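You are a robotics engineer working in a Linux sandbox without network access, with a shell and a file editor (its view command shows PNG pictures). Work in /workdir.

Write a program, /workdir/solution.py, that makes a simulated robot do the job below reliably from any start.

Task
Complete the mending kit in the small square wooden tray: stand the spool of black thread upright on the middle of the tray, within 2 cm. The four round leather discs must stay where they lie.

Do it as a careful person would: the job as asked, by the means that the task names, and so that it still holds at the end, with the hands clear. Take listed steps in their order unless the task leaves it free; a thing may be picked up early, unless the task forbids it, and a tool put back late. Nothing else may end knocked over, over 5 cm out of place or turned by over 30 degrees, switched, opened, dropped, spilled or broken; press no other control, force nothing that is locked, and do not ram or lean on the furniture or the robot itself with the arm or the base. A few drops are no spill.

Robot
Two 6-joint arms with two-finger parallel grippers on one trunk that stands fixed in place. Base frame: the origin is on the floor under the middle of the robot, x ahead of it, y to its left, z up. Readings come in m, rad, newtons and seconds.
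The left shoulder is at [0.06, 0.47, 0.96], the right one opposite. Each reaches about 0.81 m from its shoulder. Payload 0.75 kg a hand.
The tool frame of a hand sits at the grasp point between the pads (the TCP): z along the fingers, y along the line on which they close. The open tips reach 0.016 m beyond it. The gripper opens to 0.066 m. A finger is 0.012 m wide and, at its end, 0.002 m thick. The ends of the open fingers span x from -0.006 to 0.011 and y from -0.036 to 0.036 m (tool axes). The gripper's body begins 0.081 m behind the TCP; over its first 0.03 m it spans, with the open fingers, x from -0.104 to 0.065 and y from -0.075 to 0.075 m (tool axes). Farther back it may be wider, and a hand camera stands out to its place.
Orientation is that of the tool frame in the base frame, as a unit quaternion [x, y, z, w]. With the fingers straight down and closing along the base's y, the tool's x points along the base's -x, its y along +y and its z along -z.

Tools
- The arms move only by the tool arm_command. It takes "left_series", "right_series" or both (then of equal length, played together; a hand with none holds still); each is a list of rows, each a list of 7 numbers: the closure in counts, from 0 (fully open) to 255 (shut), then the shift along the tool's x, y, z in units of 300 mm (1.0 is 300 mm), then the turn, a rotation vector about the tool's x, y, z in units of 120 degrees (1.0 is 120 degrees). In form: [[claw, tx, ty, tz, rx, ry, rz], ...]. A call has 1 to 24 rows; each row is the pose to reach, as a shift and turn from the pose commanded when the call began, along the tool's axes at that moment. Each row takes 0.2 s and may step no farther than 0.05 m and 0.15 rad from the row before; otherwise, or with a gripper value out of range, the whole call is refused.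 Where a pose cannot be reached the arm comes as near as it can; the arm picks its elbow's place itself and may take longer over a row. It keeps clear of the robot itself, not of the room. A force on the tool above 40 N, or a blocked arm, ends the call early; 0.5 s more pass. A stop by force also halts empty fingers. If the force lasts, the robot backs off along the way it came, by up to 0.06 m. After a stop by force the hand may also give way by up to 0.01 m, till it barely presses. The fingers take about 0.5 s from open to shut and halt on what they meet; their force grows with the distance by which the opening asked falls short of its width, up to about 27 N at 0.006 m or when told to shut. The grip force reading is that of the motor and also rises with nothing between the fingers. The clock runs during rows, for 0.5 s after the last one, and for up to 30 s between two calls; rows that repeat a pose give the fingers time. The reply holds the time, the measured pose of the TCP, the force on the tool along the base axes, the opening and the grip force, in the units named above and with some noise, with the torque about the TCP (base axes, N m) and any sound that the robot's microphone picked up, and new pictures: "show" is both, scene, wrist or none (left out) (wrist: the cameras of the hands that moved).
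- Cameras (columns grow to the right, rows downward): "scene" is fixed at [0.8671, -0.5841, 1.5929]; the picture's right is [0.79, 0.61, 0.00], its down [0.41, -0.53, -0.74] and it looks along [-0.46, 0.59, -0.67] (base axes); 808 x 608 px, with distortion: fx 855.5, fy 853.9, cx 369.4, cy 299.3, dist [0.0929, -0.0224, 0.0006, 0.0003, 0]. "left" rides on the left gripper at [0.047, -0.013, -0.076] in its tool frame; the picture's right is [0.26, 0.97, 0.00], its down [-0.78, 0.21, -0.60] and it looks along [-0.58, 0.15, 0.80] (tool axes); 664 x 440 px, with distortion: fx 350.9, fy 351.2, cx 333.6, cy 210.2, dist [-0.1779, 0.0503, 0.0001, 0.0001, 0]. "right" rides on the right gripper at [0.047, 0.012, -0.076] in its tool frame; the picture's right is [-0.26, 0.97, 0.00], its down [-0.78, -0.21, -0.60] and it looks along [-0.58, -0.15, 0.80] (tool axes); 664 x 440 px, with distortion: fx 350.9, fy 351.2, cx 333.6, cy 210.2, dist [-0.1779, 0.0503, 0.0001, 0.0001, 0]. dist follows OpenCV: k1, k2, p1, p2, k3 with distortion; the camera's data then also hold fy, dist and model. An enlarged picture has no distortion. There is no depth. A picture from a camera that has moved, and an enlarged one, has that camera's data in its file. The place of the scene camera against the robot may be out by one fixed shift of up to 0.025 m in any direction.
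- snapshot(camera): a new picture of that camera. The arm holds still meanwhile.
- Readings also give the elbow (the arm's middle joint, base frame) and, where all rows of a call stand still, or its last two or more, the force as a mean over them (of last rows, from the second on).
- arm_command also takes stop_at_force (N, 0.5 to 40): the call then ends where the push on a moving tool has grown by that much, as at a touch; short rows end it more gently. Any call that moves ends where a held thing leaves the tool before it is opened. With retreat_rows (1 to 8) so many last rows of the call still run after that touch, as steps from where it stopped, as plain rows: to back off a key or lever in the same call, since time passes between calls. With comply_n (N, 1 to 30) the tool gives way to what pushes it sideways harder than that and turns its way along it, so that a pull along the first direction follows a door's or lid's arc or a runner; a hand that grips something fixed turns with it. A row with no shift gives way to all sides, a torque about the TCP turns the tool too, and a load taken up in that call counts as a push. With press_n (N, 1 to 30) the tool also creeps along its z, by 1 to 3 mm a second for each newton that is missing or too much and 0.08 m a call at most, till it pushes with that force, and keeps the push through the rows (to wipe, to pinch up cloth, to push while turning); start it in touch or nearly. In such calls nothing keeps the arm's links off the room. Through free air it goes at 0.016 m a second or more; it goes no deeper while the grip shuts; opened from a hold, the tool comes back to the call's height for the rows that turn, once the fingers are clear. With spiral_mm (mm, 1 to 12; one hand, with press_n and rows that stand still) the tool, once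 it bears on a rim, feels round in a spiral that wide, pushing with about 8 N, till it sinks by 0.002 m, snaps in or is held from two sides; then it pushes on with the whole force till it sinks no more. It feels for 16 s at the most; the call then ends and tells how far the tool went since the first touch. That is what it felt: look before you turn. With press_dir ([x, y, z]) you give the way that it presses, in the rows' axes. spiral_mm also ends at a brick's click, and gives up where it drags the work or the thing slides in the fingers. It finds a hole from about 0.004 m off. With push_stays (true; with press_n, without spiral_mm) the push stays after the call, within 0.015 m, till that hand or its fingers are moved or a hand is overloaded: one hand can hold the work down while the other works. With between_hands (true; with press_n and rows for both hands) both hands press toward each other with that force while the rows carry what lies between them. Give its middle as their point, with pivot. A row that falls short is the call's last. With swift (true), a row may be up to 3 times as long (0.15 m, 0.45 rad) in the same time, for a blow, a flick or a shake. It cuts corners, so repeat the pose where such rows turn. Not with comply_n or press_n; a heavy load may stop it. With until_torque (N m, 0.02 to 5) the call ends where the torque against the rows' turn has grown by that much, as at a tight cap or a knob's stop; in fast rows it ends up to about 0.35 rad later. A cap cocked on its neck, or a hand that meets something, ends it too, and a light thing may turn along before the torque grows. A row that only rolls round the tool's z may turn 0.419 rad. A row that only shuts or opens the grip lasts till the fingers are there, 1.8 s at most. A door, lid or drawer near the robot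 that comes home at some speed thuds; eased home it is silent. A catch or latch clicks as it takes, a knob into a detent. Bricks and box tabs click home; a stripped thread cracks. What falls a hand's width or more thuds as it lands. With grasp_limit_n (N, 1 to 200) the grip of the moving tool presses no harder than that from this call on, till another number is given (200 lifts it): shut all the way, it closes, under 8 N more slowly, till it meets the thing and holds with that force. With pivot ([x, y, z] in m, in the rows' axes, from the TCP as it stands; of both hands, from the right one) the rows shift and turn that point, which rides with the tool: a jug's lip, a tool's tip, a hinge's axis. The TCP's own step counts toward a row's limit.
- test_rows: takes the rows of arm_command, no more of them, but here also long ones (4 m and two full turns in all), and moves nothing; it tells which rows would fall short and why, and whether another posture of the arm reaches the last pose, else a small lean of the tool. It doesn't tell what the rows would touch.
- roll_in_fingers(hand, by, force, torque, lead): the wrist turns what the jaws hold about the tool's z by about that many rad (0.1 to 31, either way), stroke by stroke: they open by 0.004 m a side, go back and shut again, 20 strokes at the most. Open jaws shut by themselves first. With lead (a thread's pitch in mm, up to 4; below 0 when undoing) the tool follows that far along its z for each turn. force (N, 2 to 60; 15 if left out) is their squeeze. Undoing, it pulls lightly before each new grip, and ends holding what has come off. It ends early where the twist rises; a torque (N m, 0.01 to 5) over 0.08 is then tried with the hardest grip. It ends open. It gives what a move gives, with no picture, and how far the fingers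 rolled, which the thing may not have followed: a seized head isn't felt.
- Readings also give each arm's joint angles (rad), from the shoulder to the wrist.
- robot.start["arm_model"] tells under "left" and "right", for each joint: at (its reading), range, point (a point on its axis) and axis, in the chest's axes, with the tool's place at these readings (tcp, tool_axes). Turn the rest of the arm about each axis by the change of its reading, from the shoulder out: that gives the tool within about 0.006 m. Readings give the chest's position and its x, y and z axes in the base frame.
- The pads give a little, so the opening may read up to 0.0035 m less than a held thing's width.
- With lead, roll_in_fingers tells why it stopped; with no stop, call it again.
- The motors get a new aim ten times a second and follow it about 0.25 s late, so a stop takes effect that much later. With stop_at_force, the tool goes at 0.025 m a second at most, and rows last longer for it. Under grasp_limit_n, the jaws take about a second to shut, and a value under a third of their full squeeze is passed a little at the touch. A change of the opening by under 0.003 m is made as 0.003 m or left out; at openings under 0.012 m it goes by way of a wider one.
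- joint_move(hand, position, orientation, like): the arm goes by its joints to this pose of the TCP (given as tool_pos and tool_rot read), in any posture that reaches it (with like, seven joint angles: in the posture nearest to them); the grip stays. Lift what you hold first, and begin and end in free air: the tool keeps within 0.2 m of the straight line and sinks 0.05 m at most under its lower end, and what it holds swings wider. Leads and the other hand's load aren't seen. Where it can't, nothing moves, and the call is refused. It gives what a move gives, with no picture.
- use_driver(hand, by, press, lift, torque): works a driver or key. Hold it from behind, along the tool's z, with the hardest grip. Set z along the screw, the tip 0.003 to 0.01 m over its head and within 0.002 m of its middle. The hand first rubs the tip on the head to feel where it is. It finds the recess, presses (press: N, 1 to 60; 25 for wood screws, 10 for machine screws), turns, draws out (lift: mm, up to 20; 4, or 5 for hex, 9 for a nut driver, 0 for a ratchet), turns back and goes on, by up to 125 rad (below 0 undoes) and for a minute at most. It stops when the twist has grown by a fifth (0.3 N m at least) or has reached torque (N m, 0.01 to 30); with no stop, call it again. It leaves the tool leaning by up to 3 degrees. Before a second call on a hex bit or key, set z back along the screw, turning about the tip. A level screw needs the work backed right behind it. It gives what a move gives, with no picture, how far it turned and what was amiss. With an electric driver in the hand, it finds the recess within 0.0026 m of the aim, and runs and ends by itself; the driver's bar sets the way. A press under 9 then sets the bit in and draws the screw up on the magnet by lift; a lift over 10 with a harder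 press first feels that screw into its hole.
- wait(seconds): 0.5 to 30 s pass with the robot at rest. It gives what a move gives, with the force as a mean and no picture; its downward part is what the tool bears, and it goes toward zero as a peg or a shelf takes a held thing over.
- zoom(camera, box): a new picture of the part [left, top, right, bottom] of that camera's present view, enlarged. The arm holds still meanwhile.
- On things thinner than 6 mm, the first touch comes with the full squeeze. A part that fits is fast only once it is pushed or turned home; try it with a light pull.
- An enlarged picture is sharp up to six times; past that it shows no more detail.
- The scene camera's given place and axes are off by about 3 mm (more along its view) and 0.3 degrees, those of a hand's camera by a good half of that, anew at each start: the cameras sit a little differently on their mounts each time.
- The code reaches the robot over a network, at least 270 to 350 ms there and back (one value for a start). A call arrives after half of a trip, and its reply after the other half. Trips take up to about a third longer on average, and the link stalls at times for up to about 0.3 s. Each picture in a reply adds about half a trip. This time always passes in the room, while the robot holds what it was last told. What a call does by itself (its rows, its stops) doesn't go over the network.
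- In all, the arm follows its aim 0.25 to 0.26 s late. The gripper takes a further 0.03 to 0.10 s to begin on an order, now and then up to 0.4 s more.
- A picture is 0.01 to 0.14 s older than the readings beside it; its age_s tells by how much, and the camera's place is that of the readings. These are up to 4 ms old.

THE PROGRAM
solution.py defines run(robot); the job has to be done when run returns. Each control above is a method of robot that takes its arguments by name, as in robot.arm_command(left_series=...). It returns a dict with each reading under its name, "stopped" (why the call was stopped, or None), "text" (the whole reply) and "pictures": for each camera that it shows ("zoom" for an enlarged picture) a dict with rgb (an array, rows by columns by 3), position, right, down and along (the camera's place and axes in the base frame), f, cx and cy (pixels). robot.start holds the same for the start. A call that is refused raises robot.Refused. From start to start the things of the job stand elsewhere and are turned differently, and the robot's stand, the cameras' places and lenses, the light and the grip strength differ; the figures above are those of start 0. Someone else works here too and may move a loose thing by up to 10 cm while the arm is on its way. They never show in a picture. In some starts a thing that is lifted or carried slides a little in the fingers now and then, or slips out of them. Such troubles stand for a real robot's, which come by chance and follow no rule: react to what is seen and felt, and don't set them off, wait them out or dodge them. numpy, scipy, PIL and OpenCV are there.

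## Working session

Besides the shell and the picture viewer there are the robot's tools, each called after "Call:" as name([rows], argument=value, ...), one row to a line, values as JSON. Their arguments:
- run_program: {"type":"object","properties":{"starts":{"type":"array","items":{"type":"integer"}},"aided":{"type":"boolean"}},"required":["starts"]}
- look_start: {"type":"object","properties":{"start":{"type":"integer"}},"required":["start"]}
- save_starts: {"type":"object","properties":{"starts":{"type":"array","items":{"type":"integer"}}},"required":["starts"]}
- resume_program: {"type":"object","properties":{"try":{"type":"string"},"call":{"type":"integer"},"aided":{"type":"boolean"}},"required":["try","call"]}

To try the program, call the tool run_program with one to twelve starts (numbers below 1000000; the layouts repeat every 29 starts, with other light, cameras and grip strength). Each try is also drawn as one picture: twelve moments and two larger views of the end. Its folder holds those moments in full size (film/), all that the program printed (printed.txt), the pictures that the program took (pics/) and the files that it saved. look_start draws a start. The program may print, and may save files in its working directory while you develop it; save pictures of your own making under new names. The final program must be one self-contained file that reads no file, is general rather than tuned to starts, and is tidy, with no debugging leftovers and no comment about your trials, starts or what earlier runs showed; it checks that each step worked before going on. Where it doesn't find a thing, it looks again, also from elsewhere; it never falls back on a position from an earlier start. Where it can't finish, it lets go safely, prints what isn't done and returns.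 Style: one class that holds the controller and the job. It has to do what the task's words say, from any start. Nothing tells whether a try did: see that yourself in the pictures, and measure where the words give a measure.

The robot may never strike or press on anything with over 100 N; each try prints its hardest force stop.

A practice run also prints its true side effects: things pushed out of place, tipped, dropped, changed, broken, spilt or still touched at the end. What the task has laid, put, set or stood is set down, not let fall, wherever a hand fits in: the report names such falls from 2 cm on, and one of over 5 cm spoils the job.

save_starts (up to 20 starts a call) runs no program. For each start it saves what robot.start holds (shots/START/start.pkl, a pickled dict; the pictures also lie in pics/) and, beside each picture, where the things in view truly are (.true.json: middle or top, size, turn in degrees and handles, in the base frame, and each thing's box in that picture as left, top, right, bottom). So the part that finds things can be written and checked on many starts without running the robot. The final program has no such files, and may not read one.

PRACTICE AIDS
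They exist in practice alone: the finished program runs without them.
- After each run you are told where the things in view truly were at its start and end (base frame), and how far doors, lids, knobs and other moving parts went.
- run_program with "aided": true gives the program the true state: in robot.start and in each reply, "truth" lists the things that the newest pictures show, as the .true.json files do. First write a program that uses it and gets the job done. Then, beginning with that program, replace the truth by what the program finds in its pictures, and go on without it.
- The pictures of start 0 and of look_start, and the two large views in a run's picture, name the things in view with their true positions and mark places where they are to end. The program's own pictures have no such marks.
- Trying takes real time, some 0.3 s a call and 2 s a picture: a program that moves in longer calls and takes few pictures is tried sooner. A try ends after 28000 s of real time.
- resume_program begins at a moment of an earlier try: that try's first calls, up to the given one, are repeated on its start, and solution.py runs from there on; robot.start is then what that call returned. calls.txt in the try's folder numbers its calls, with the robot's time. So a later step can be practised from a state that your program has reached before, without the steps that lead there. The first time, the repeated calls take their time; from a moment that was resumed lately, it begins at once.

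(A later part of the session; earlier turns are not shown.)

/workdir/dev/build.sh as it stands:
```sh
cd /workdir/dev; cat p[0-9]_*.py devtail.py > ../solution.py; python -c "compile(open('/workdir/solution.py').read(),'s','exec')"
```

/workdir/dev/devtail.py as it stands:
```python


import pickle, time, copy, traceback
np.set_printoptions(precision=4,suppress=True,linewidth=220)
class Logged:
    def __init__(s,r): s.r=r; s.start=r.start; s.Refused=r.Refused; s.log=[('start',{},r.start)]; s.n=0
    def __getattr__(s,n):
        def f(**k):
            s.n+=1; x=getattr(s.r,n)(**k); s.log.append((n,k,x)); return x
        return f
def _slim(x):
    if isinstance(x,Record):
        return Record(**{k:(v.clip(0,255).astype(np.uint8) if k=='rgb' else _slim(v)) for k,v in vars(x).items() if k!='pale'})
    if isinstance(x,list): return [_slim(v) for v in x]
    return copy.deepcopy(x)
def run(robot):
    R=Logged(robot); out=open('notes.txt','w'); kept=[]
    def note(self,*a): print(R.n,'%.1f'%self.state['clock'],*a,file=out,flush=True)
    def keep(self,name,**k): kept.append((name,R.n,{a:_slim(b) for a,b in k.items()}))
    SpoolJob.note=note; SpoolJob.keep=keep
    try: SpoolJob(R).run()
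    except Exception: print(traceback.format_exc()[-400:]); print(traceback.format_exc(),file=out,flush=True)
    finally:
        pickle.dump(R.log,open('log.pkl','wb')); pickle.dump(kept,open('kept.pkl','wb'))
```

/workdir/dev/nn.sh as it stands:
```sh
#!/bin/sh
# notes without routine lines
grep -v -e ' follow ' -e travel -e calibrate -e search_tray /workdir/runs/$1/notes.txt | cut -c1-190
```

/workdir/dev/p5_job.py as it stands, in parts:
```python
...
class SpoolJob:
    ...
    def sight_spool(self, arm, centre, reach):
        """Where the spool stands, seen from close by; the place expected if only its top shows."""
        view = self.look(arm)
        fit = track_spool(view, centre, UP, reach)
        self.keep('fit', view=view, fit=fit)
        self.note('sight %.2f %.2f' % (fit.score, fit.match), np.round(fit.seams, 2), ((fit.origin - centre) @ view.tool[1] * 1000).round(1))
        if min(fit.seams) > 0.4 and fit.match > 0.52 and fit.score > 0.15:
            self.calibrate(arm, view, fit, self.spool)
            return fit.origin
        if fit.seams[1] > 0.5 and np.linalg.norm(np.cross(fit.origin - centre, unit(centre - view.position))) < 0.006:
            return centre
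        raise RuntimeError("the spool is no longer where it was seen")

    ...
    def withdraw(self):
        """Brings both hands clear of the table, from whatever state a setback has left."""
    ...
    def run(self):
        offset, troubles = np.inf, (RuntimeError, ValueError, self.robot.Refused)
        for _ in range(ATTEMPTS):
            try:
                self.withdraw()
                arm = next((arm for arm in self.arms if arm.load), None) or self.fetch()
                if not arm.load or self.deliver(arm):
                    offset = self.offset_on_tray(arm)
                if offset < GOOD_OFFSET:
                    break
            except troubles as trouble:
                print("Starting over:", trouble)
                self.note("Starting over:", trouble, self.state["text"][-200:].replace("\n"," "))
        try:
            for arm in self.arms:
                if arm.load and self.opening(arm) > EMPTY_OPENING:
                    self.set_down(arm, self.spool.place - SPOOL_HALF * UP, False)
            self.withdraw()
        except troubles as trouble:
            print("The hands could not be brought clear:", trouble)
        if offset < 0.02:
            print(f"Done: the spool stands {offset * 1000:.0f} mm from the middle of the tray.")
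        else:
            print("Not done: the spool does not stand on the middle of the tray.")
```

```bash
cd /workdir/dev && cat p2_see.py
```

```text
# ---------------------------------------------------------------- pictures

def make_view(picture):
    """A picture without distortion, with its pinhole camera and the mask of its usable pixels."""
    rows, cols = picture["rgb"].shape[:2]
    dist = np.asarray(picture.get("dist", np.zeros(5)), float)
    lens = np.array([[picture["f"], 0, picture["cx"]], [0, picture.get("fy", picture["f"]), picture["cy"]], [0, 0, 1]])
    pad = int(0.08 * cols) if dist[0] < 0 else 0
    f, centre = picture["f"], np.array([picture["cx"], picture["cy"]]) + pad
    pinhole = np.array([[f, 0, centre[0]], [0, f, centre[1]], [0, 0, 1]])
    u, v = cv2.initUndistortRectifyMap(lens, dist, None, pinhole, (cols + 2 * pad, rows + 2 * pad), cv2.CV_32FC1)
    rgb = cv2.remap(np.ascontiguousarray(picture["rgb"]), u, v, cv2.INTER_CUBIC, borderMode=cv2.BORDER_REPLICATE)
    rgb = cv2.GaussianBlur(rgb.astype(np.float32), (0, 0), 0.6)
    return Record(rgb=rgb, pale=(rgb.min(2) + rgb[..., 1]) / 2, f=f, centre=centre, lens=(lens, dist), size=(cols, rows),
                  usable=((u >= 0) & (v >= 0) & (u <= cols - 1) & (v <= rows - 1)).astype(np.uint8),
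                  position=np.array(picture["position"], float),
                  axes=np.array([picture["right"], picture["down"], picture["along"]], float))


def project(view, points):
    local = (points - view.position) @ view.axes.T
    return local[..., :2] / np.maximum(local[..., 2:], 1e-3) * view.f + view.centre


def rays(view, pixels):
    flat = (pixels - view.centre) / view.f
    return unit(np.concatenate([flat, np.ones_like(flat[..., :1])], -1) @ view.axes)


def on_level(view, pixels, z):
    """Where the rays through the pixels come down to height z."""
    ray = rays(view, pixels)
    return view.position + ray * ((z - view.position[2]) / np.minimum(ray[..., 2], -0.02))[..., None]


def sample(image, pixels):
    """The image's values at these pixels; zero outside it."""
    flat = np.clip(pixels.reshape(-1, 2), -9, 9999).astype(np.float32)
    grid = np.resize(flat, (len(flat) // 1024 + 1, 1024, 2))
    values = cv2.remap(image, grid, None, cv2.INTER_LINEAR)
    return values.reshape(-1, *image.shape[2:])[:len(flat)].reshape(pixels.shape[:-1] + image.shape[2:])


def mask_out(view, corners, margin):
    """Marks the outline of a convex body as not usable."""
    outline = cv2.convexHull(np.clip(project(view, corners), -5000, 5000).astype(np.int32))
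    cv2.fillConvexPoly(view.usable, outline, 0)
    cv2.polylines(view.usable, [outline], True, 0, margin)


def outline_in_picture(view, outline, origin, axes):
    """A model's edge points, their pixels, the directions across the edges there and the colour steps to expect."""
    points, across, step = outline((view.position - origin) @ axes)
    places, across = origin + points @ axes.T, across @ axes.T
    pixels = project(view, places)
    edge = project(view, places + 1e-4 * np.cross(across, unit(places - view.position))) - pixels
    normal = unit(edge[:, ::-1] * [1, -1])
    normal *= np.sign(np.sum(normal * (project(view, places + 1e-4 * across) - pixels), 1))[:, None]
    return points, pixels, normal, step


def edge_contrast(view, pixels, normal, step, half):
    """How strongly the expected colour step shows at each of several pixels for every edge point."""
    inner, outer = (sample(view.rgb, pixels + side * half * normal[:, None]) for side in (-1, 1))
    return np.sum((inner - outer) * step[:, None], 2) / (np.maximum(inner, outer).mean(2) + 40)


def slide_outline(view, outline, origin, axes, reach):
    """Slides a model across the picture, by up to reach metres, to where most of its edges show."""
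    _, pixels, normal, step = outline_in_picture(view, outline, origin, axes)
    scale = view.f / ((origin - view.position) @ view.axes[2])
    half = max(0.0007 * scale, 1.5)
    steps = np.arange(-reach * scale, reach * scale, 0.7 * half)
    shifts = np.stack(np.meshgrid(steps, steps), -1).reshape(-1, 2)
    pixels = pixels[:, None] + shifts
    seen = sample(view.usable, pixels) > 0
    share = np.mean(np.where(seen, np.clip(edge_contrast(view, pixels, normal, step, half) / 0.3, -0.2, 1), 0.2), 0)
    return origin + shifts[np.argmax(share)] / scale @ view.axes[:2]


def fit_outline(view, outline, origin, axes, prior, reach):
    """Moves a model until its outline lies on the picture's edges.

    outline(eye) gives, in the model's frame, edge points, the directions across these edges and
    the colour step to expect there. prior(origin, axes) gives further residuals in units of their
    spread. Returns the pose, each point's agreement (nan where hidden) and the points.
    """
    bloom = 0.0
    for span in np.maximum(reach * np.array([1, 0.7, 0.5, 0.35, 0.25, 0, 0]), 2.0):
        points, pixels, normal, step = outline_in_picture(view, outline, origin, axes)
        offsets = np.linspace(-1, 1, 25) * span
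        line = pixels[:, None] + normal[:, None] * offsets[:, None]
        contrast = edge_contrast(view, line, normal, step, max(span / 10, 0.8))
        best = np.argmax(contrast * (1 - 0.4 * (offsets / span) ** 2), 1)
        strength = contrast[np.arange(len(best)), best]
        peak = np.maximum(contrast - 0.6 * strength[:, None], 1e-9) * (np.abs(np.arange(25) - best[:, None]) <= 5)
        found = peak @ offsets / peak.sum(1)
        seen = sample(view.usable, line).min(1) > 0
        weight = np.clip(strength / 0.2, 0, 1) * seen * (best > 0) * (best < 24)
        target, glare = pixels + normal * found[:, None], np.sign(step.sum(1))

        def residuals(x):
            moved, turned = origin + x[:3], turn(x[3:6]) @ axes
            gap = np.sum((project(view, moved + points @ turned.T) - target) * normal, 1) + (bloom + x[6]) * glare
            return np.concatenate([gap, prior(moved, turned), x[:3] / 0.05, x[3:6], [(bloom + x[6]) / 0.4]])

        x = np.zeros(7)
        slope = np.column_stack([(residuals(1e-5 * e) - residuals(x)) / 1e-5 for e in np.eye(7)])
        for _ in range(4):
            gaps = residuals(x)
            w = np.ones(len(gaps))
            w[:len(points)] = weight / (1 + (gaps[:len(points)] / (0.35 * span)) ** 2) / (0.6 * span) ** 2
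            information = slope.T @ (slope * w[:, None])
            x -= np.linalg.solve(information, slope.T @ (w * gaps))
        agreement = weight * np.exp(-(residuals(x)[:len(points)] / 1.3) ** 2)
        origin, axes, bloom = origin + x[:3], turn(x[3:6]) @ axes, bloom + x[6]
    return Record(origin=origin, axes=axes, axis=axes[:, 2], agreement=np.where(seen, agreement, np.nan), points=points)


def known_mean(values, default=0.0):
    known = values[~np.isnan(values)]
    return known.mean() if len(known) > 3 else default


# ---------------------------------------------------------------- the spool

def spool_parts(eye, points):
    """What the rays from the eye through the points meet first: 0 nothing, 1 a flange, 2 the thread."""
    ray = points - eye
    a, b = np.sum(ray[:, :2] ** 2, 1), ray[:, :2] @ eye[:2]
    rise = np.where(np.abs(ray[:, 2]) < 1e-9, 1e-9, ray[:, 2])
    inner = SPOOL_HALF - FLANGE_THICK
    nearest, part = np.full(len(ray), np.inf), np.zeros(len(ray), int)
    for radius, low, high, label in [(FLANGE_RADIUS, inner, SPOOL_HALF, 1), (THREAD_RADIUS, -inner, inner, 2),
                                     (FLANGE_RADIUS, -SPOOL_HALF, -inner, 1)]:
        root = np.sqrt(np.maximum(b * b - a * (eye[:2] @ eye[:2] - radius ** 2), 0))
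        ends = (low - eye[2]) / rise, (high - eye[2]) / rise
        enter, leave = np.maximum((-b - root) / a, np.minimum(*ends)), np.minimum((-b + root) / a, np.maximum(*ends))
        first = (enter < leave) & (enter < nearest)
        nearest[first], part[first] = enter[first], label
    return part


def spool_outline(eye):
    """The visible borders of the spool's pale flanges and dark thread, each pointing to its darker side."""
    inner = SPOOL_HALF - FLANGE_THICK
    facing = np.arctan2(eye[1], eye[0])
    ring = heading(facing + np.linspace(0, 2 * np.pi, 36, endpoint=False))
    points, tangents = [], []
    for radius, z in [(FLANGE_RADIUS, SPOOL_HALF), (FLANGE_RADIUS, inner), (THREAD_RADIUS, inner)]:
        for end in (-1, 1):
            points.append(ring * radius + UP * z * end)
            tangents.append(np.cross(UP, ring))
    middle = SPOOL_HALF - FLANGE_THICK / 2
    for radius, levels in [(FLANGE_RADIUS, [end * middle + d for end in (-1, 1) for d in (-0.001, 0.001)]),
                           (THREAD_RADIUS, np.linspace(-0.019, 0.019, 8))]:
        for side in (-1, 1):
            graze = facing + side * np.arccos(min(radius / np.hypot(eye[0], eye[1]), 1))
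            points.append(heading(graze) * radius + np.outer(levels, UP))
            tangents.append(np.tile(UP, (len(levels), 1)))
    points = np.concatenate(points)
    across = unit(np.cross(np.concatenate(tangents), points - eye))
    near, far = ([spool_parts(eye, points + s * gap * across) for s in (-1, 1)] for gap in (5e-5, 6e-4))
    keep = (near[0] != near[1]) & (near[0] == far[0]) & (near[1] == far[1])
    paleness = np.array([1, 2, 0])
    across *= np.sign(paleness[near[0]] - paleness[near[1]])[:, None]
    return points[keep], across[keep], np.tile([0.1, 0.5, 0.4], (keep.sum(), 1))


def spool_likeness(view, centres, axes):
    """How much the picture looks like the spool (0 to 1) for each of many poses."""
    toward = unit(view.position - centres)
    axes = axes * np.where(np.sum(axes * toward, 1) < 0, -1, 1)[:, None]
    side = unit(np.cross(axes, toward))
    front = np.cross(side, axes)
    middle = SPOOL_HALF - FLANGE_THICK / 2

    def shade(points):
        pixels = project(view, points)
        return sample(view.pale, pixels), sample(view.usable, pixels).astype(np.float32)

    def around_flange(end, angles, inset):
        centre = centres + end * middle * axes
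        sight = unit(view.position - centre)
        rise = np.abs(np.sum(axes * sight, 1))
        height = FLANGE_RADIUS * rise + FLANGE_THICK / 2 * np.sqrt(1 - np.minimum(rise, 1) ** 2)
        lengthwise = np.cross(sight, side) * (height - inset)[:, None]
        return shade(centre[:, None] + side[:, None] * ((FLANGE_RADIUS - inset) * np.cos(angles))[:, None]
                     + lengthwise[:, None] * np.sin(angles)[:, None])

    def share(values, seen):
        return (np.sum(np.clip(values, 0, 1) * seen, 1) + 0.3 * np.sum(1 - seen, 1)) / seen.shape[1]

    circle, arc = np.linspace(0, 2 * np.pi, 12, endpoint=False), np.linspace(-2.8, -0.34, 5)
    (cap, cap_seen), (beside_cap, _) = around_flange(1, circle, 0.002), around_flange(1, circle, -0.0025)
    (foot, foot_seen), (beside_foot, _) = around_flange(-1, arc, 0.0018), around_flange(-1, arc, -0.0025)
    spots = np.array([(0.0068 if s else 0.0085, s, z) for s in (-0.005, 0, 0.005) for z in (-0.017, -0.006, 0.005, 0.015)])
    thread, thread_seen = shade(centres[:, None] + spots @ np.stack([front, side, axes], 1))
    level = np.maximum(np.median(cap, 1), 60)[:, None]
    dark = np.sort(thread, 1)[:, -2:-1]
    even = share((cap - dark) / np.maximum(level - dark, 1) / 0.7, cap_seen)
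    return (share((level - thread) / level / 0.4, thread_seen) ** 3 * even
            * (0.45 * share((cap - beside_cap) / level / 0.4, cap_seen)
               + 0.35 * share((foot - dark) / level / 0.3, foot_seen)
               + 0.2 * share((foot - beside_foot) / level / 0.3, foot_seen)))


def spool_guesses(view, lying, within, levels, count):
    """The likeliest poses (centre, axis) of a spool that stands or lies on one of the levels."""
    bright = cv2.erode(view.pale, np.ones((2, 2))) > np.maximum(1.35 * ndimage.minimum_filter(view.pale, 41) + 25, 70)
    pixels = np.argwhere(bright & (view.usable > 0))[:, ::-1].astype(float)
    end_z = FLANGE_RADIUS if lying else 2 * SPOOL_HALF - FLANGE_THICK / 2
    ends = on_level(view, pixels, np.mean(levels) + end_z)
    keep = np.flatnonzero(within(ends))
    if not len(keep):
        return []
    cell = 0.002 if lying else 0.0013
    pixels = pixels[keep[np.unique(np.round(ends[keep, :2] / cell) @ [1e4, 1], return_index=True)[1]]]
    ends = np.concatenate([on_level(view, pixels, z + end_z) for z in levels])
    directions = heading(np.linspace(0, 2 * np.pi, 72, endpoint=False)) if lying else UP[None]
    ends, axes = np.repeat(ends, len(directions), 0), np.tile(directions, (len(ends), 1))
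    centres = ends - (SPOOL_HALF - FLANGE_THICK / 2) * axes
    level = sample(view.pale, project(view, ends))
    front = unit(np.cross(np.cross(axes, view.position - centres), axes)) * THREAD_RADIUS
    keep = np.sum(axes * (view.position - centres), 1) > 0
    for along in (-0.012, 0.0, 0.012):
        keep &= sample(view.pale, project(view, centres + front + along * axes)) < 0.85 * level
    if lying:
        keep &= sample(view.pale, project(view, 2 * centres - ends + front)) > 0.45 * level
    centres, axes = centres[keep], axes[keep]
    likeness = np.concatenate([np.zeros(0)] + [spool_likeness(view, centres[i:i + 20000], axes[i:i + 20000])
                                               for i in range(0, len(centres), 20000)])
    guesses = []
    while len(guesses) < count and likeness.max(initial=0) > 0.3:
        best = np.argmax(likeness)
        guesses.append((centres[best], axes[best]))
        likeness[angle_between(centres - view.position, centres[best] - view.position)
                 < 0.008 / np.linalg.norm(centres[best] - view.position)] = 0
    return guesses


def fit_spool(view, centre, axis, tilt_spread=0.1, depth_spread=0.03, reach=0.003):
    """The spool's exact pose near a guess; score tells how like the spool it looks, match how well its edges fit."""
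    def prior(origin, axes):
        return np.concatenate([(origin - centre) / depth_spread, (axes[:, 2] - axis) / tilt_spread])

    scale = view.f / np.linalg.norm(centre - view.position)
    fit = fit_outline(view, spool_outline, centre, frame_about(axis), prior, max(reach * scale, 3))
    ends = [known_mean(fit.agreement[fit.points[:, 2] * end > 0.021], 0.3) for end in (-1, 1)]
    fit.score = np.sqrt(spool_likeness(view, fit.origin[None], fit.axis[None])[0] * np.mean(ends))
    fit.seams = [known_mean(fit.agreement[np.isclose(fit.points[:, 2], end * (SPOOL_HALF - FLANGE_THICK))]) for end in (-1, 1)]
    fit.match = (np.mean(fit.seams) + known_mean(fit.agreement)) / 2
    return fit


def track_spool(view, centre, axis, reach):
    """Finds the spool again no farther than reach from where it is expected."""
    sight = unit(centre - view.position)
    starts = [slide_outline(view, spool_outline, centre + depth * sight, frame_about(axis), reach) for depth in (-0.007, 0, 0.007)]
    best = max((fit_spool(view, start, axis, 0.06, 0.01, span) for start in starts for span in (0.0015, 0.003)),
               key=lambda fit: fit.match)
    return max(best, fit_spool(view, best.origin, best.axis, 0.06, 0.01, 0.001), key=lambda fit: fit.match)


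# ---------------------------------------------------------------- the tray

def rounded_square(half, corner, count):
    """Points on a square with round corners, and their outward normals."""
    straight = np.linspace(-1, 1, count) * (half - corner)
    bend = heading(np.radians([22.5, 45, 67.5]))
    points = np.concatenate([np.column_stack([half + 0 * straight, straight, 0 * straight]),
                             bend * corner + np.array([1, 1, 0]) * (half - corner)])
    normals = np.concatenate([np.tile([1.0, 0, 0], (count, 1)), bend])
    quarters = [turn(UP * k * np.pi / 2).T for k in range(4)]
    return np.concatenate([points @ q for q in quarters]), np.concatenate([normals @ q for q in quarters])


def tray_outline(eye):
    """The tray's silhouette and the borders of its discs, with the colour step across each."""
    rim, normals = rounded_square(TRAY_HALF, TRAY_CORNER, 12)
    away = np.sum(normals * (rim - eye), 1) > 0
    points = [rim + np.where(away[:, None], UP * (TRAY_RIM - 0.0004) - normals * 0.0006, UP * 0.0005 - normals * 0.0005)]
    across, steps = [normals], [np.tile([0.6, 0.4, 0.0], (len(rim), 1))]
    ring = heading(np.linspace(0, 2 * np.pi, 24, endpoint=False))
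    for corner, colour in DISCS:
        border = np.array([*corner, 0]) * DISC_OFFSET + ring * DISC_RADIUS
        border[:, 2] = np.where(np.sum(ring * (border - eye), 1) > 0, DISC_EDGE, TRAY_FLOOR)
        at_rim = border + (eye - border) * ((TRAY_RIM - border[:, 2]) / (eye[2] - border[:, 2]))[:, None]
        clear = np.abs(at_rim[:, :2]).max(1) < TRAY_HALF - 0.006
        step = np.subtract(colour, WOOD)
        points.append(border[clear])
        across.append(ring[clear])
        steps.append(np.tile(step / np.abs(step).sum() * 1.3, (clear.sum(), 1)))
    points = np.concatenate(points)
    return points, unit(np.cross(np.cross(UP, np.concatenate(across)), eye - points)), np.concatenate(steps)


def tray_guess(view, middle, half):
    """The best match (centre, yaw, likeness) of the tray's pattern within a square of the table."""
    cell, reach = 0.002, 30
    grid = np.arange(-half - reach * cell, half + reach * cell, cell)
    level = np.stack(np.broadcast_arrays(middle[0] + grid[:, None], middle[1] + grid, TABLE_Z + 0.006), -1)
    pixels = project(view, level)
    plan, seen = sample(view.rgb, pixels), sample(view.usable, pixels) > 0
    plan[~seen] = 70
    x, y = np.meshgrid(*[np.arange(-reach, reach + 1) * cell] * 2, indexing="ij")
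    best = (-1.0, None, 0.0)
    for yaw in np.radians(np.arange(0, 360, 8)):
        u, v = x * np.cos(yaw) + y * np.sin(yaw), y * np.cos(yaw) - x * np.sin(yaw)
        pattern = np.full(x.shape + (3,), 45, np.float32)
        pattern[np.maximum(np.abs(u), np.abs(v)) < TRAY_HALF] = WOOD
        for (a, b), colour in DISCS:
            pattern[np.hypot(u - a * DISC_OFFSET, v - b * DISC_OFFSET) < DISC_RADIUS] = colour
        match = cv2.matchTemplate(plan, cv2.GaussianBlur(pattern, (0, 0), 1), cv2.TM_CCOEFF_NORMED)
        i, j = np.unravel_index(np.argmax(match), match.shape)
        if match[i, j] > best[0]:
            best = (match[i, j], level[i + reach, j + reach] * [1, 1, 0] + UP * TABLE_Z, yaw)
    return best[1], turn(UP * best[2]), best[0]


def fit_tray(view, centre, axes, tilt_spread=0.1, depth_spread=0.03, reach=0.007):
    """The tray's exact pose near a guess, with a score from 0 to 1."""
    def prior(origin, turned):
        return np.concatenate([(origin - centre) / depth_spread, (turned[:, 2] - axes[:, 2]) / tilt_spread])

    scale = view.f / np.linalg.norm(centre - view.position)
    fit = fit_outline(view, tray_outline, centre, axes, prior, max(reach * scale, 4))
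    fit.score = np.nansum(fit.agreement) / max(np.sum(~np.isnan(fit.agreement)), 40)
    return fit


def track_tray(view, centre, axes, reach):
    """Finds the tray again no farther than reach from where it is expected, even if only a part of it shows."""
    fit = fit_tray(view, slide_outline(view, tray_outline, centre, axes, reach), axes, 0.03, 0.01, 0.005)
    return fit_tray(view, fit.origin, fit.axes, 0.03, 0.01, 0.002)
```

```bash
cd /workdir/dev && cat p3_room.py p4_kin.py; ls /workdir /workdir/*/ | head -120
```

```text
# ---------------------------------------------------------------- what else stands on the table

def relief(views, middle):
    """Points on the surfaces round a spot of the table, found by sweeping a level plane through the views."""
    cell = 0.00125
    count = int(2 * (SURVEY_HALF + 0.02) / cell)
    levels = np.arange(TABLE_Z - 0.012, TABLE_Z + 0.15, 0.004)

    def plan_to_picture(view, z):
        corner = np.append(middle[:2] - cell * count / 2, z)
        lens = np.array([[view.f, 0, view.centre[0]], [0, view.f, view.centre[1]], [0, 0, 1]])
        return lens @ view.axes @ np.column_stack([[cell, 0, 0], [0, cell, 0], corner - view.position])

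    def in_plan(view, image, z):
        return cv2.warpPerspective(image, plan_to_picture(view, z), (count, count),
                                   flags=cv2.INTER_LINEAR | cv2.WARP_INVERSE_MAP)

    def window(a, b):
        return cv2.GaussianBlur(cv2.transform(a * b, np.ones((1, 3))), (0, 0), 2.2)

    details = [np.log(view.rgb + 25) - cv2.GaussianBlur(np.log(view.rgb + 25), (0, 0), 3.5) for view in views]
    masks = [cv2.erode(view.usable, np.ones((11, 11))) for view in views]
    agreement = []
    for z in levels:
        plans = [in_plan(view, detail, z) for view, detail in zip(views, details)]
        seen = [in_plan(view, mask, z) for view, mask in zip(views, masks)]
        power = [window(plan, plan) + 0.002 for plan in plans]
        pairs = [(2 * window(plans[a], plans[b]) / (power[a] + power[b]), seen[a] * seen[b])
                 for a, b in combinations(range(len(views)), 2)]
        agreement.append(sum(match * both for match, both in pairs) / (sum(both for _, both in pairs) + np.float32(0.2)))
    heights = []
    for view, mask in zip(views, masks):
        volume = np.array([cv2.warpPerspective(match, np.diag([0.5, 0.5, 1]) @ plan_to_picture(view, z), mask[::2, ::2].shape[::-1])
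                           for match, z in zip(agreement, levels)]) * mask[::2, ::2]
        best, top = volume.argmax(0), volume.max(0)
        rival = np.max(volume * (np.abs(np.arange(len(levels))[:, None, None] - best) > 4), 0)
        heights.append(np.where((top > 0.45) & (top > rival + 0.1), levels[best], 0).astype(np.float32))
    points = []
    for view, height in zip(views, heights):
        found = on_level(view, np.argwhere(height)[:, ::-1] * 2.0, height[height > 0])
        votes = sum(np.abs(sample(other_height, np.round(project(other, found) / 2)) - found[:, 2]) < 0.006
                    for other, other_height in zip(views, heights))
        points.append(found[(votes > 1) & (np.abs(found - middle)[:, :2].max(1) < SURVEY_HALF)])
    return np.concatenate(points)


def map_cells(points):
    """The index of each point's cell in the map of the table."""
    cells = np.clip(np.round((points - MAP_CORNER) / MAP_CELL).astype(int), 0, np.subtract(MAP_SHAPE, 1))
    return tuple(np.moveaxis(cells, -1, 0))


def map_places(z):
    """The middles of the map's cells at height z."""
    x, y = np.indices(MAP_SHAPE[:2]) * MAP_CELL + MAP_CORNER[:2, None, None]
    return np.stack([x, y, np.full(x.shape, z)], -1)


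def height_map(points):
    """The top of the things in each cell, without stray points and without what lies flat."""
    counts = np.zeros(MAP_SHAPE, np.float32)
    np.add.at(counts, map_cells(points), 1)
    solid = (counts > 0) & (ndimage.uniform_filter(counts, 3) * 27 > 24)
    solid[..., :5] = False
    parts, _ = ndimage.label(ndimage.binary_dilation(solid))
    solid &= np.bincount(parts.ravel(), solid.ravel())[parts] > 25
    return ndimage.grey_closing(np.max(solid * np.arange(MAP_SHAPE[2]), 2), 3) * MAP_CELL + TABLE_Z


def distance_field(heights):
    """For each cell of the map, the distance to what the hand must not touch; below 0 inside it.

    The map makes things a little too fat, but leaves holes in glaring ones, and it hardly shows
    pins that stick out of tall things: these get a crown.
    """
    heights = np.nan_to_num(heights, nan=TABLE_Z)
    levels = TABLE_Z + np.arange(MAP_SHAPE[2]) * MAP_CELL
    tall = ndimage.binary_fill_holes(ndimage.binary_opening(heights > TABLE_Z + 0.065))
    low = ndimage.grey_closing(ndimage.median_filter(np.where(tall, TABLE_Z, heights), 3), 7)
    solid = levels < np.where(tall, np.maximum(heights, TABLE_Z + 0.1), low - 0.002)[..., None]
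    solid |= ndimage.binary_dilation(tall)[..., None] & (np.abs(levels - TABLE_Z - 0.104) < 0.01)
    if not solid.any():
        return np.ones(MAP_SHAPE)
    return np.where(solid, 2 - ndimage.distance_transform_edt(solid), 1 + ndimage.distance_transform_edt(~solid)) * MAP_CELL


def bare_table(view):
    """For each cell of the map: 1 where the view shows the table's plain dark cover, -1 something else, 0 nothing."""
    light = np.log(cv2.GaussianBlur(view.rgb, (0, 0), 1.2) + 25)
    rough = np.max(ndimage.morphological_gradient(light, (5, 5, 1)), 2)
    pixels = project(view, map_places(TABLE_Z))
    light, rough, seen = sample(light, pixels), sample(rough, pixels), sample(view.usable, pixels) > 0
    darker = seen & (light.mean(2) <= np.percentile(light.mean(2)[seen], 40))
    apart = light - np.median(light[darker], 0)
    return seen * np.where((rough < 0.25) & (np.ptp(apart, axis=2) < 0.2) & (np.abs(apart.mean(2)) < 0.55), 1, -1)


# ---------------------------------------------------------------- the arms

def describe_arm(start, hand):
    """An arm's links, limits and camera from the robot's own data, with first guesses of its joints' errors.

    lag is by how much a joint's reading differs from its command when it turns forward and backward;
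    offset is by how much the joint truly differs from its reading.
    """
    model = start["arm_model"][hand]
    points = np.array(model["point"])
    upper, fore = points[3] - points[1], points[5] - points[3]
    mirror = np.sign(model["axis"][0][2])
    limits = np.array(model["range"])[JOINTS]
    eye = np.subtract(start["pictures"][hand]["position"], start[hand + "_tool_pos"])
    return Record(hand=hand, shoulder=points[1] + start["chest position"], upper=np.linalg.norm(upper),
                  fore=np.linalg.norm(fore), wrist=np.linalg.norm(np.array(model["tcp"]) - points[5]),
                  crook=model["at"][3] - angle_between(upper, fore), signs=np.array([mirror, 1, 1, mirror, 1, mirror]),
                  low=np.maximum(limits[:, 0], [-1.9, -1.0, 0.44, -2.5, 0.17, -3.05]),
                  high=np.minimum(limits[:, 1] - 0.005, [1.9, 2.0, 2.4, 2.5, 2.1, 3.05]),
                  eye=Rotation.from_quat(start[hand + "_tool_rot"]).inv().apply(eye),
                  lag=np.array([[-0.004, 0.008, -0.008, -0.003, 0.0, -0.005], [0.004, 0.046, 0.014, 0.003, 0.014, 0.005]]),
                  offset=np.zeros(6), sightings=[], command=None, claw=0, load=None, parked=False, setbacks=0)


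def tool_pose(arm, q):
    """Forward kinematics: the tool's position and axes for rows of six joint angles."""
    upper = Rotation.from_euler("ZY", np.stack([q[..., 0], q[..., 1] + arm.crook], -1))
    fore = Rotation.from_euler("ZY", np.stack([q[..., 0], q[..., 1] + q[..., 2]], -1))
    tool = fore * Rotation.from_euler("ZYZ", q[..., 3:])
    return (arm.shoulder + upper.apply(UP) * arm.upper + fore.apply(UP) * arm.fore + tool.apply(UP) * arm.wrist,
            tool.as_matrix())


def joint_angles(arm, position, axes, limited=True):
    """Inverse kinematics, with the elbow up and the wrist bent forward; gives the readings to aim for.

    Limited, an arm that does not reach the pose falls short of it toward its shoulder.
    """
    wrist = position - arm.wrist * axes[..., 2] - arm.shoulder
    waist, slope = np.arctan2(wrist[..., 1], wrist[..., 0]), angle_between(wrist, UP)
    bend = np.arccos(np.clip((np.sum(wrist ** 2, -1) - arm.upper ** 2 - arm.fore ** 2) / (2 * arm.upper * arm.fore), -1, 1))
    if limited:
        past_shoulder_stop = slope - (arm.high[1] + arm.offset[1] + arm.crook)
        bend = np.maximum(bend, np.maximum(arm.low[2] + arm.offset[2] - arm.crook, past_shoulder_stop * (1 + arm.upper / arm.fore)))
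    upper = slope - np.arctan2(arm.fore * np.sin(bend), arm.upper + arm.fore * np.cos(bend))
    m = np.swapaxes(Rotation.from_euler("ZY", np.stack([waist, upper + bend], -1)).as_matrix(), -1, -2) @ axes
    q = np.stack([waist, upper - arm.crook, bend + arm.crook, np.arctan2(m[..., 1, 2], m[..., 0, 2]),
                  np.arccos(np.clip(m[..., 2, 2], -1, 1)), np.arctan2(m[..., 2, 1], -m[..., 2, 0])], -1) - arm.offset
    return np.clip(q, arm.low, arm.high) if limited else q


def joint_room(arm, position, axes):
    """About how far, in metres, the tool could still shift from these poses; below 0 out of reach."""
    q = joint_angles(arm, position, axes, limited=False)
    return np.min(np.minimum(q - arm.low, arm.high - q) * [0.3, 0.13, 0.06, 0.05, 0.07, 0.05], -1)


def leaning(yaw, lean):
    """Tool axes with the fingers leaning from straight down toward the direction yaw."""
    return Rotation.from_euler("ZY", [yaw, np.pi - lean]).as_matrix()


def bearing(arm, place):
    return np.arctan2(place[1] - arm.shoulder[1], place[0] - arm.shoulder[0])


def distance_from(arm, place):
    return np.linalg.norm((place - arm.shoulder)[:2])


def viewpoint(arm, place, distance, above_tips, yaw=0.0, aside=0.0):
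    """The steepest pose in reach from which the hand's camera sees a place past the fingertips."""
    sight = unit([0.005 + above_tips, aside, 0.016] - arm.eye)
    axes = np.array([leaning(bearing(arm, place) + yaw, lean) for lean in np.radians(np.arange(8, 50, 2))])
    positions = place - axes @ (arm.eye + distance * sight)
    best = np.argmax(np.minimum(joint_room(arm, positions, axes), 0.02))
    return positions[best], axes[best]


def straight(arm, start, position, axes):
    """Joint angles along the straight line from the joint angles start to a pose."""
    here, facing = tool_pose(arm, start + arm.offset)
    share = np.linspace(0, 1, 12)[1:, None]
    path = joint_angles(arm, here + share * (position - here), turn(share * turn_vector(axes @ facing.T)) @ facing)
    return np.vstack([start, path])


def paced(arm, path, step):
    """The path cut into rows of about this length, with a gentle start and end."""
    lengths = np.linalg.norm(np.diff(tool_pose(arm, path)[0], axis=0), axis=1)
    along = np.append(0, np.cumsum(np.maximum(lengths, np.abs(np.diff(path, axis=0)).max(1) / 6) + 1e-9))
    share = np.linspace(0, 1, int(along[-1] / step) + 4)[1:]
    share = 0.5 * share + 0.25 * (1 - np.cos(np.pi * share))
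    return np.column_stack([np.interp(share * along[-1], along, angles) for angles in path.T])


def hand_points(opening):
    """Points on the fingers, the rail, the camera and the housing, in the tool frame."""
    points = []
    for z in np.linspace(0.016, -0.08, 13):
        back = np.interp(-z, [-0.016, 0.058, 0.08], [-0.001, -0.023, -0.025])
        front = np.interp(-z, [-0.016, 0.04, 0.055, 0.08], [0.011, 0.022, 0.033, 0.03])
        thick = np.interp(-z, [-0.016, 0.045], [0.003, 0.022])
        points += [(x, side * (opening / 2 + thick), z) for x in np.linspace(back, front, 5) for side in (-1, 1)]
        points += [(front, side * opening / 2, z) for side in (-1, 1)]
    rail = [(x, -0.081) for x in np.linspace(-0.035, 0.034, 6)] + [(0.034, -0.105), (-0.104, -0.085)]
    points += [(x, y, z) for x, z in rail for y in np.linspace(-0.075, 0.075, 13)]
    points += [(x, y, z) for x, z in [(0.045, -0.072), (0.065, -0.08), (0.06, -0.1), (0.04, -0.14)]
               for y in np.linspace(-0.027, 0.027, 5)]
    return np.array(points)


def spool_points(pose):
    """Points on the rims of the spool's ends."""
    ring = heading(np.linspace(0, 2 * np.pi, 8, endpoint=False)) * FLANGE_RADIUS
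    return pose.origin + np.vstack([ring + SPOOL_HALF * UP, ring - SPOOL_HALF * UP]) @ frame_about(pose.axis).T


def holding(lean, height, depth):
    """The spool's pose in the tool frame when the fingers meet its axis at this angle, height above its middle and depth."""
    axis = -np.array([np.sin(lean), 0, np.cos(lean)])
    pinch = np.array([0.0045, 0, depth])
    return Record(origin=pinch - height * axis, axis=axis, pinch=pinch, height=height)


def lean_of(hold):
    """The angle between the fingers and the axis of the spool that they hold."""
    return np.arctan2(-hold.axis[0], -hold.axis[2])


def pitched(axes, angle):
    """Tool axes turned about the line on which the fingers close, so that the hand's camera looks farther down."""
    return axes @ turn([0, max(angle, 0), 0])


def poses_round(hold, centre, axis):
    """All the tool poses, round the spool's axis, that put the held spool at this place."""
    spins = turn(np.outer(np.radians(np.arange(0, 360, 3)), axis))
    axes = spins @ frame_about(axis) @ frame_about(hold.axis).T
    return centre - axes @ hold.origin, axes


def resting_angles(arm, camera):
    """Joint angles that keep the arm high up, on its own side and out of the camera's view of the table."""
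    yaws = np.sign(arm.shoulder[1]) * np.arange(0, 0.91, 0.1)
    q = joint_angles(arm, arm.shoulder + 0.28 * heading(yaws) + 0.12 * UP, np.array([leaning(yaw, 0.0) for yaw in yaws]))
    tips = tool_pose(arm, q)[0]
    elbows = arm.shoulder + arm.upper * Rotation.from_euler("ZY", q[:, :2] + [0, arm.crook]).apply(UP)
    links = np.concatenate([np.linspace(a, tips + arm.wrist * UP, 6) for a in (elbows, tips)]) - camera
    sights = unit(map_places(TABLE_Z)[50:151:10, 80:221:10].reshape(-1, 3) - camera)
    hidden = np.linalg.norm(np.cross(links[:, :, None], sights), axis=-1).min(0) < 0.1
    return q[np.argmin(hidden.mean(1) + 0.02 * np.abs(yaws))]


/workdir:
dev
pics
runs
shots
solution.py
start0

/workdir/dev/:
S7.pkl
build.sh
cal.py
clear.py
clut.py
common.py
ctl.py
data7.py
devtail.py
explib.py
kin.py
lib.py
logwrap.py
m.png
m0.png
m12.png
m18.png
m24.png
m30.png
m36.png
m6.png
nn.sh
offl.py
offl2.py
old
p1_head.py
p2_see.py
p3_room.py
p4_kin.py
p5_job.py
show.py
shw.py
sp.png
t_E.py
t_J.py
t_abs.py
t_cal2.py
t_cv.py
t_desc.py
t_land.py
t_land2.py
t_load.py
t_ov.py
t_p.py
t_park.py
t_prof.py
t_scene.py
t_seam.py
t_st.py
t_tall.py
t_trk.py
t_trk2.py
t_trk3.py
t_trk4.py
t_tru.py
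t_v.py
t_w.py
t_x.py

/workdir/pics/:

/workdir/runs/:
003_start0
004_start0
005_start0
006_start0
007_start1
007_start12
007_start14
007_start19
007_start25
007_start7
008_start0
009_start0
010_start1
010_start14
010_start25
010_start5
010_start7
010_start9
011_start1
011_start14
011_start25
011_start5
011_start7
011_start9
012_start11
012_start12
012_start14
012_start25
012_start3
012_start5
013_start12
013_start13
013_start15
013_start19
013_start2
013_start27
013_start5
013_start6

/workdir/shots/:
0
1
10
11
12
13
14
15
16
```

```bash
cd /workdir/dev && python - <<'E'
s=open('p5_job.py').read()
s=s.replace("if min(fit.seams) > 0.4 and fit.match > 0.52","if min(fit.seams) > 0.35 and fit.match > 0.52")
s=s.replace("""            try:
                self.withdraw()
                arm = next(""","""            try:
                offset = np.inf
                self.withdraw()
                arm = next(""")
open('p5_job.py','w').write(s)
E
sh build.sh; python -c "import sys; sys.path.insert(0,'/workdir'); import solution"
```

```text
(no output)
```

Call:
run_program(starts=[5,12], aided=true)

```text
start 5: the program ran to its end; ended at 101 s after 52 calls; force stops 0; side effects: none; picture: runs/014_start5/film.png
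truly, at the start (base frame, m): thread spool middle [0.67, -0.134, 0.778], turned 171.0 degrees; wooden tray top [0.48, 0.073, 0.754], turned -79.0 degrees; leather disc middle [0.448, 0.094, 0.756], turned -79.0 degrees; leather disc middle [0.459, 0.041, 0.756], turned -79.0 degrees; wooden tray middle [0.48, 0.073, 0.756], turned -79.0 degrees; leather disc middle [0.501, 0.105, 0.756], turned -79.0 degrees; leather disc middle [0.512, 0.052, 0.756], turned -79.0 degrees; yarn end middle [0.488, -0.092, 0.751]; satin band middle [0.572, -0.471, 0.77], its own corners [[0.561, -0.415, 0.789], [0.557, -0.508, 0.789], [0.587, -0.517, 0.75], [0.58, -0.429, 0.789]], 26% lying open
truly, at the end (base frame, m): thread spool middle [0.48, 0.074, 0.782], turned -153.0 degrees; wooden tray top [0.48, 0.073, 0.754], turned -79.0 degrees; satin band middle [0.572, -0.471, 0.77], its own corners [[0.561, -0.415, 0.789], [0.557, -0.508, 0.789], [0.587, -0.517, 0.75], [0.58, -0.429, 0.789]], 26% lying open; satin band middle [0.602, -0.452, 0.77], its own corners [[0.587, -0.409, 0.75], [0.589, -0.488, 0.789], [0.621, -0.493, 0.789], [0.618, -0.417, 0.789]], 29% lying open; masked display head middle [0.716, -0.562, 0.91], turned -90.0 degrees; clear lid middle [0.578, -0.304, 0.752], turned 85.0 degrees; clear box middle [0.655, -0.35, 0.79], turned 96.0 degrees
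Done: the spool stands 1 mm from the middle of the tray.

start 12: the program ran to its end; ended at 106 s after 52 calls; force stops 0; side effects: none; picture: runs/014_start12/film.png
truly, at the start (base frame, m): thread spool middle [0.672, -0.14, 0.778], turned -158.0 degrees; wooden tray top [0.463, -0.011, 0.754], turned 114.0 degrees; sewing needle middle [0.635, -0.197, 0.842], turned 130.0 degrees; thread end middle [0.659, -0.224, 0.835]; clear lid middle [0.578, -0.304, 0.752], turned 85.0 degrees; pincushion middle [0.653, -0.216, 0.816], turned 130.0 degrees; clear box middle [0.655, -0.35, 0.79], turned 96.0 degrees; part-used yarn skein middle [0.572, -0.136, 0.769]; stem glass middle [0.653, -0.216, 0.795], turned -90.0 degrees; yarn end middle [0.488, -0.092, 0.751]; crochet spike middle [0.643, -0.341, 0.763]; satin band middle [0.572, -0.471, 0.77], its own corners [[0.561, -0.415, 0.789], [0.557, -0.508, 0.789], [0.587, -0.517, 0.75], [0.58, -0.429, 0.789]], 26% lying open; satin band middle [0.602, -0.452, 0.77], its own corners [[0.587, -0.409, 0.75], [0.589, -0.488, 0.789], [0.621, -0.493, 0.789], [0.618, -0.417, 0.789]], 29% lying open; crochet spike middle [0.662, -0.352, 0.767]; yarn tangle middle [0.638, -0.16, 0.762]; leather disc middle [0.427, 0.002, 0.756], turned 114.0 degrees
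truly, at the end (base frame, m): thread spool middle [0.457, -0.003, 0.782], turned -166.0 degrees; wooden tray top [0.463, -0.011, 0.754], turned 114.0 degrees; satin band middle [0.572, -0.471, 0.77], its own corners [[0.561, -0.415, 0.789], [0.557, -0.508, 0.789], [0.587, -0.517, 0.75], [0.58, -0.429, 0.789]], 26% lying open; satin band middle [0.602, -0.452, 0.77], its own corners [[0.587, -0.409, 0.75], [0.589, -0.488, 0.789], [0.621, -0.493, 0.789], [0.618, -0.417, 0.789]], 29% lying open; masked display head middle [0.716, -0.562, 0.91], turned -90.0 degrees; clear lid middle [0.578, -0.304, 0.752], turned 85.0 degrees; clear box middle [0.655, -0.35, 0.79], turned 96.0 degrees
Done: the spool stands 11 mm from the middle of the tray.
```

```bash
cd /workdir/dev && sh nn.sh 014_start5; echo; sh nn.sh 014_start12
```

```text
5 9.3 zoom 0.80 -> 0.68 0.70 [ 0.67  -0.135  0.769] [ 0.671 -0.134  0.766]
23 36.9 plan right lean 46.0 0.02 | gap 0.008 room 0.002 yaw -34 | gap 0.067 room 0.018 yaw -15
26 43.5 sight 0.69 0.84 [0.91 0.83] [ 3.1 -1.7 -2.5]
28 47.2 sight 0.55 0.75 [0.87 0.77] [-0.2  0.4 -1.3]
28 47.2 miss [-2.6  2.1 31.6]
30 50.5 sight 0.55 0.61 [0.77 0.49] [ 0.1 -0.3 -0.7]
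30 50.5 miss [ 1.2 -0.7 -0.8]
31 53.0 grip 0.0161 32.5
32 53.0 load worth 0.60 match 0.63 [20.  -0.4 19.2] [-41.4   2.5 -39.6] was [20.1 -0.  20.2] [-41.1   0.  -39.9] 0.0161
32 53.0 lift [0.   0.   0.06]
37 64.5 load worth 0.51 match 0.57 [22.1 -0.6 18.2] [-42.8   3.6 -38. ] was [20.  -0.4 19.2] [-41.4   2.5 -39.6] 0.0161
39 70.5 load worth 0.51 match 0.55 [22.2 -1.4 18.2] [-42.8   2.1 -38. ] was [22.1 -0.6 18.2] [-42.8   3.6 -38. ] 0.0161
39 70.5 hover tray 0.81 [ 1.8  0.3 -1.3]
41 75.4 load worth 0.48 match 0.53 [20.9 -1.4 18.2] [-43.1   1.7 -37.7] was [22.2 -1.4 18.2] [-42.8   2.1 -38. ] 0.0161
43 79.9 foot 0.005 [ 0.8  1.3 -2.2]
44 81.5 foot 0.009000000000000001 [ 0.7  3.  -2.3]
46 84.7 released [-0.7 -0.3 -1.9]
49 91.2 final tray 0.74 spool 0.63 0.74 [-0.5  0.7 32. ] 1.4

5 8.9 zoom 0.81 -> 0.67 0.73 [ 0.668 -0.145  0.761] [ 0.669 -0.144  0.758]
23 36.0 plan right lean 60.0 0.02 | gap 0.007 room 0.004 yaw -30 | gap 0.041 room 0.019 yaw -56
26 42.6 sight 0.73 0.84 [0.94 0.8 ] [ 3.3 -2.9 -5.9]
29 53.1 miss [-4.1  1.2 32.7]
30 55.6 miss [-1.8  0.6 -0.2]
31 57.5 grip 0.0145 20.9
32 57.5 lift [0.    0.025 0.06 ]
39 75.2 hover tray 0.67 [-0.9 -1.6 -1.1]
43 83.7 foot 0.005 [-0.3  1.6 -1.8]
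44 85.4 foot 0.009000000000000001 [ 2.7  2.1 -1.4]
46 88.7 released [ 0.1  0.2 -0.6]
49 97.5 final tray 0.71 spool 0.71 0.80 [-6.9  7.5 32.1] 1.3
```

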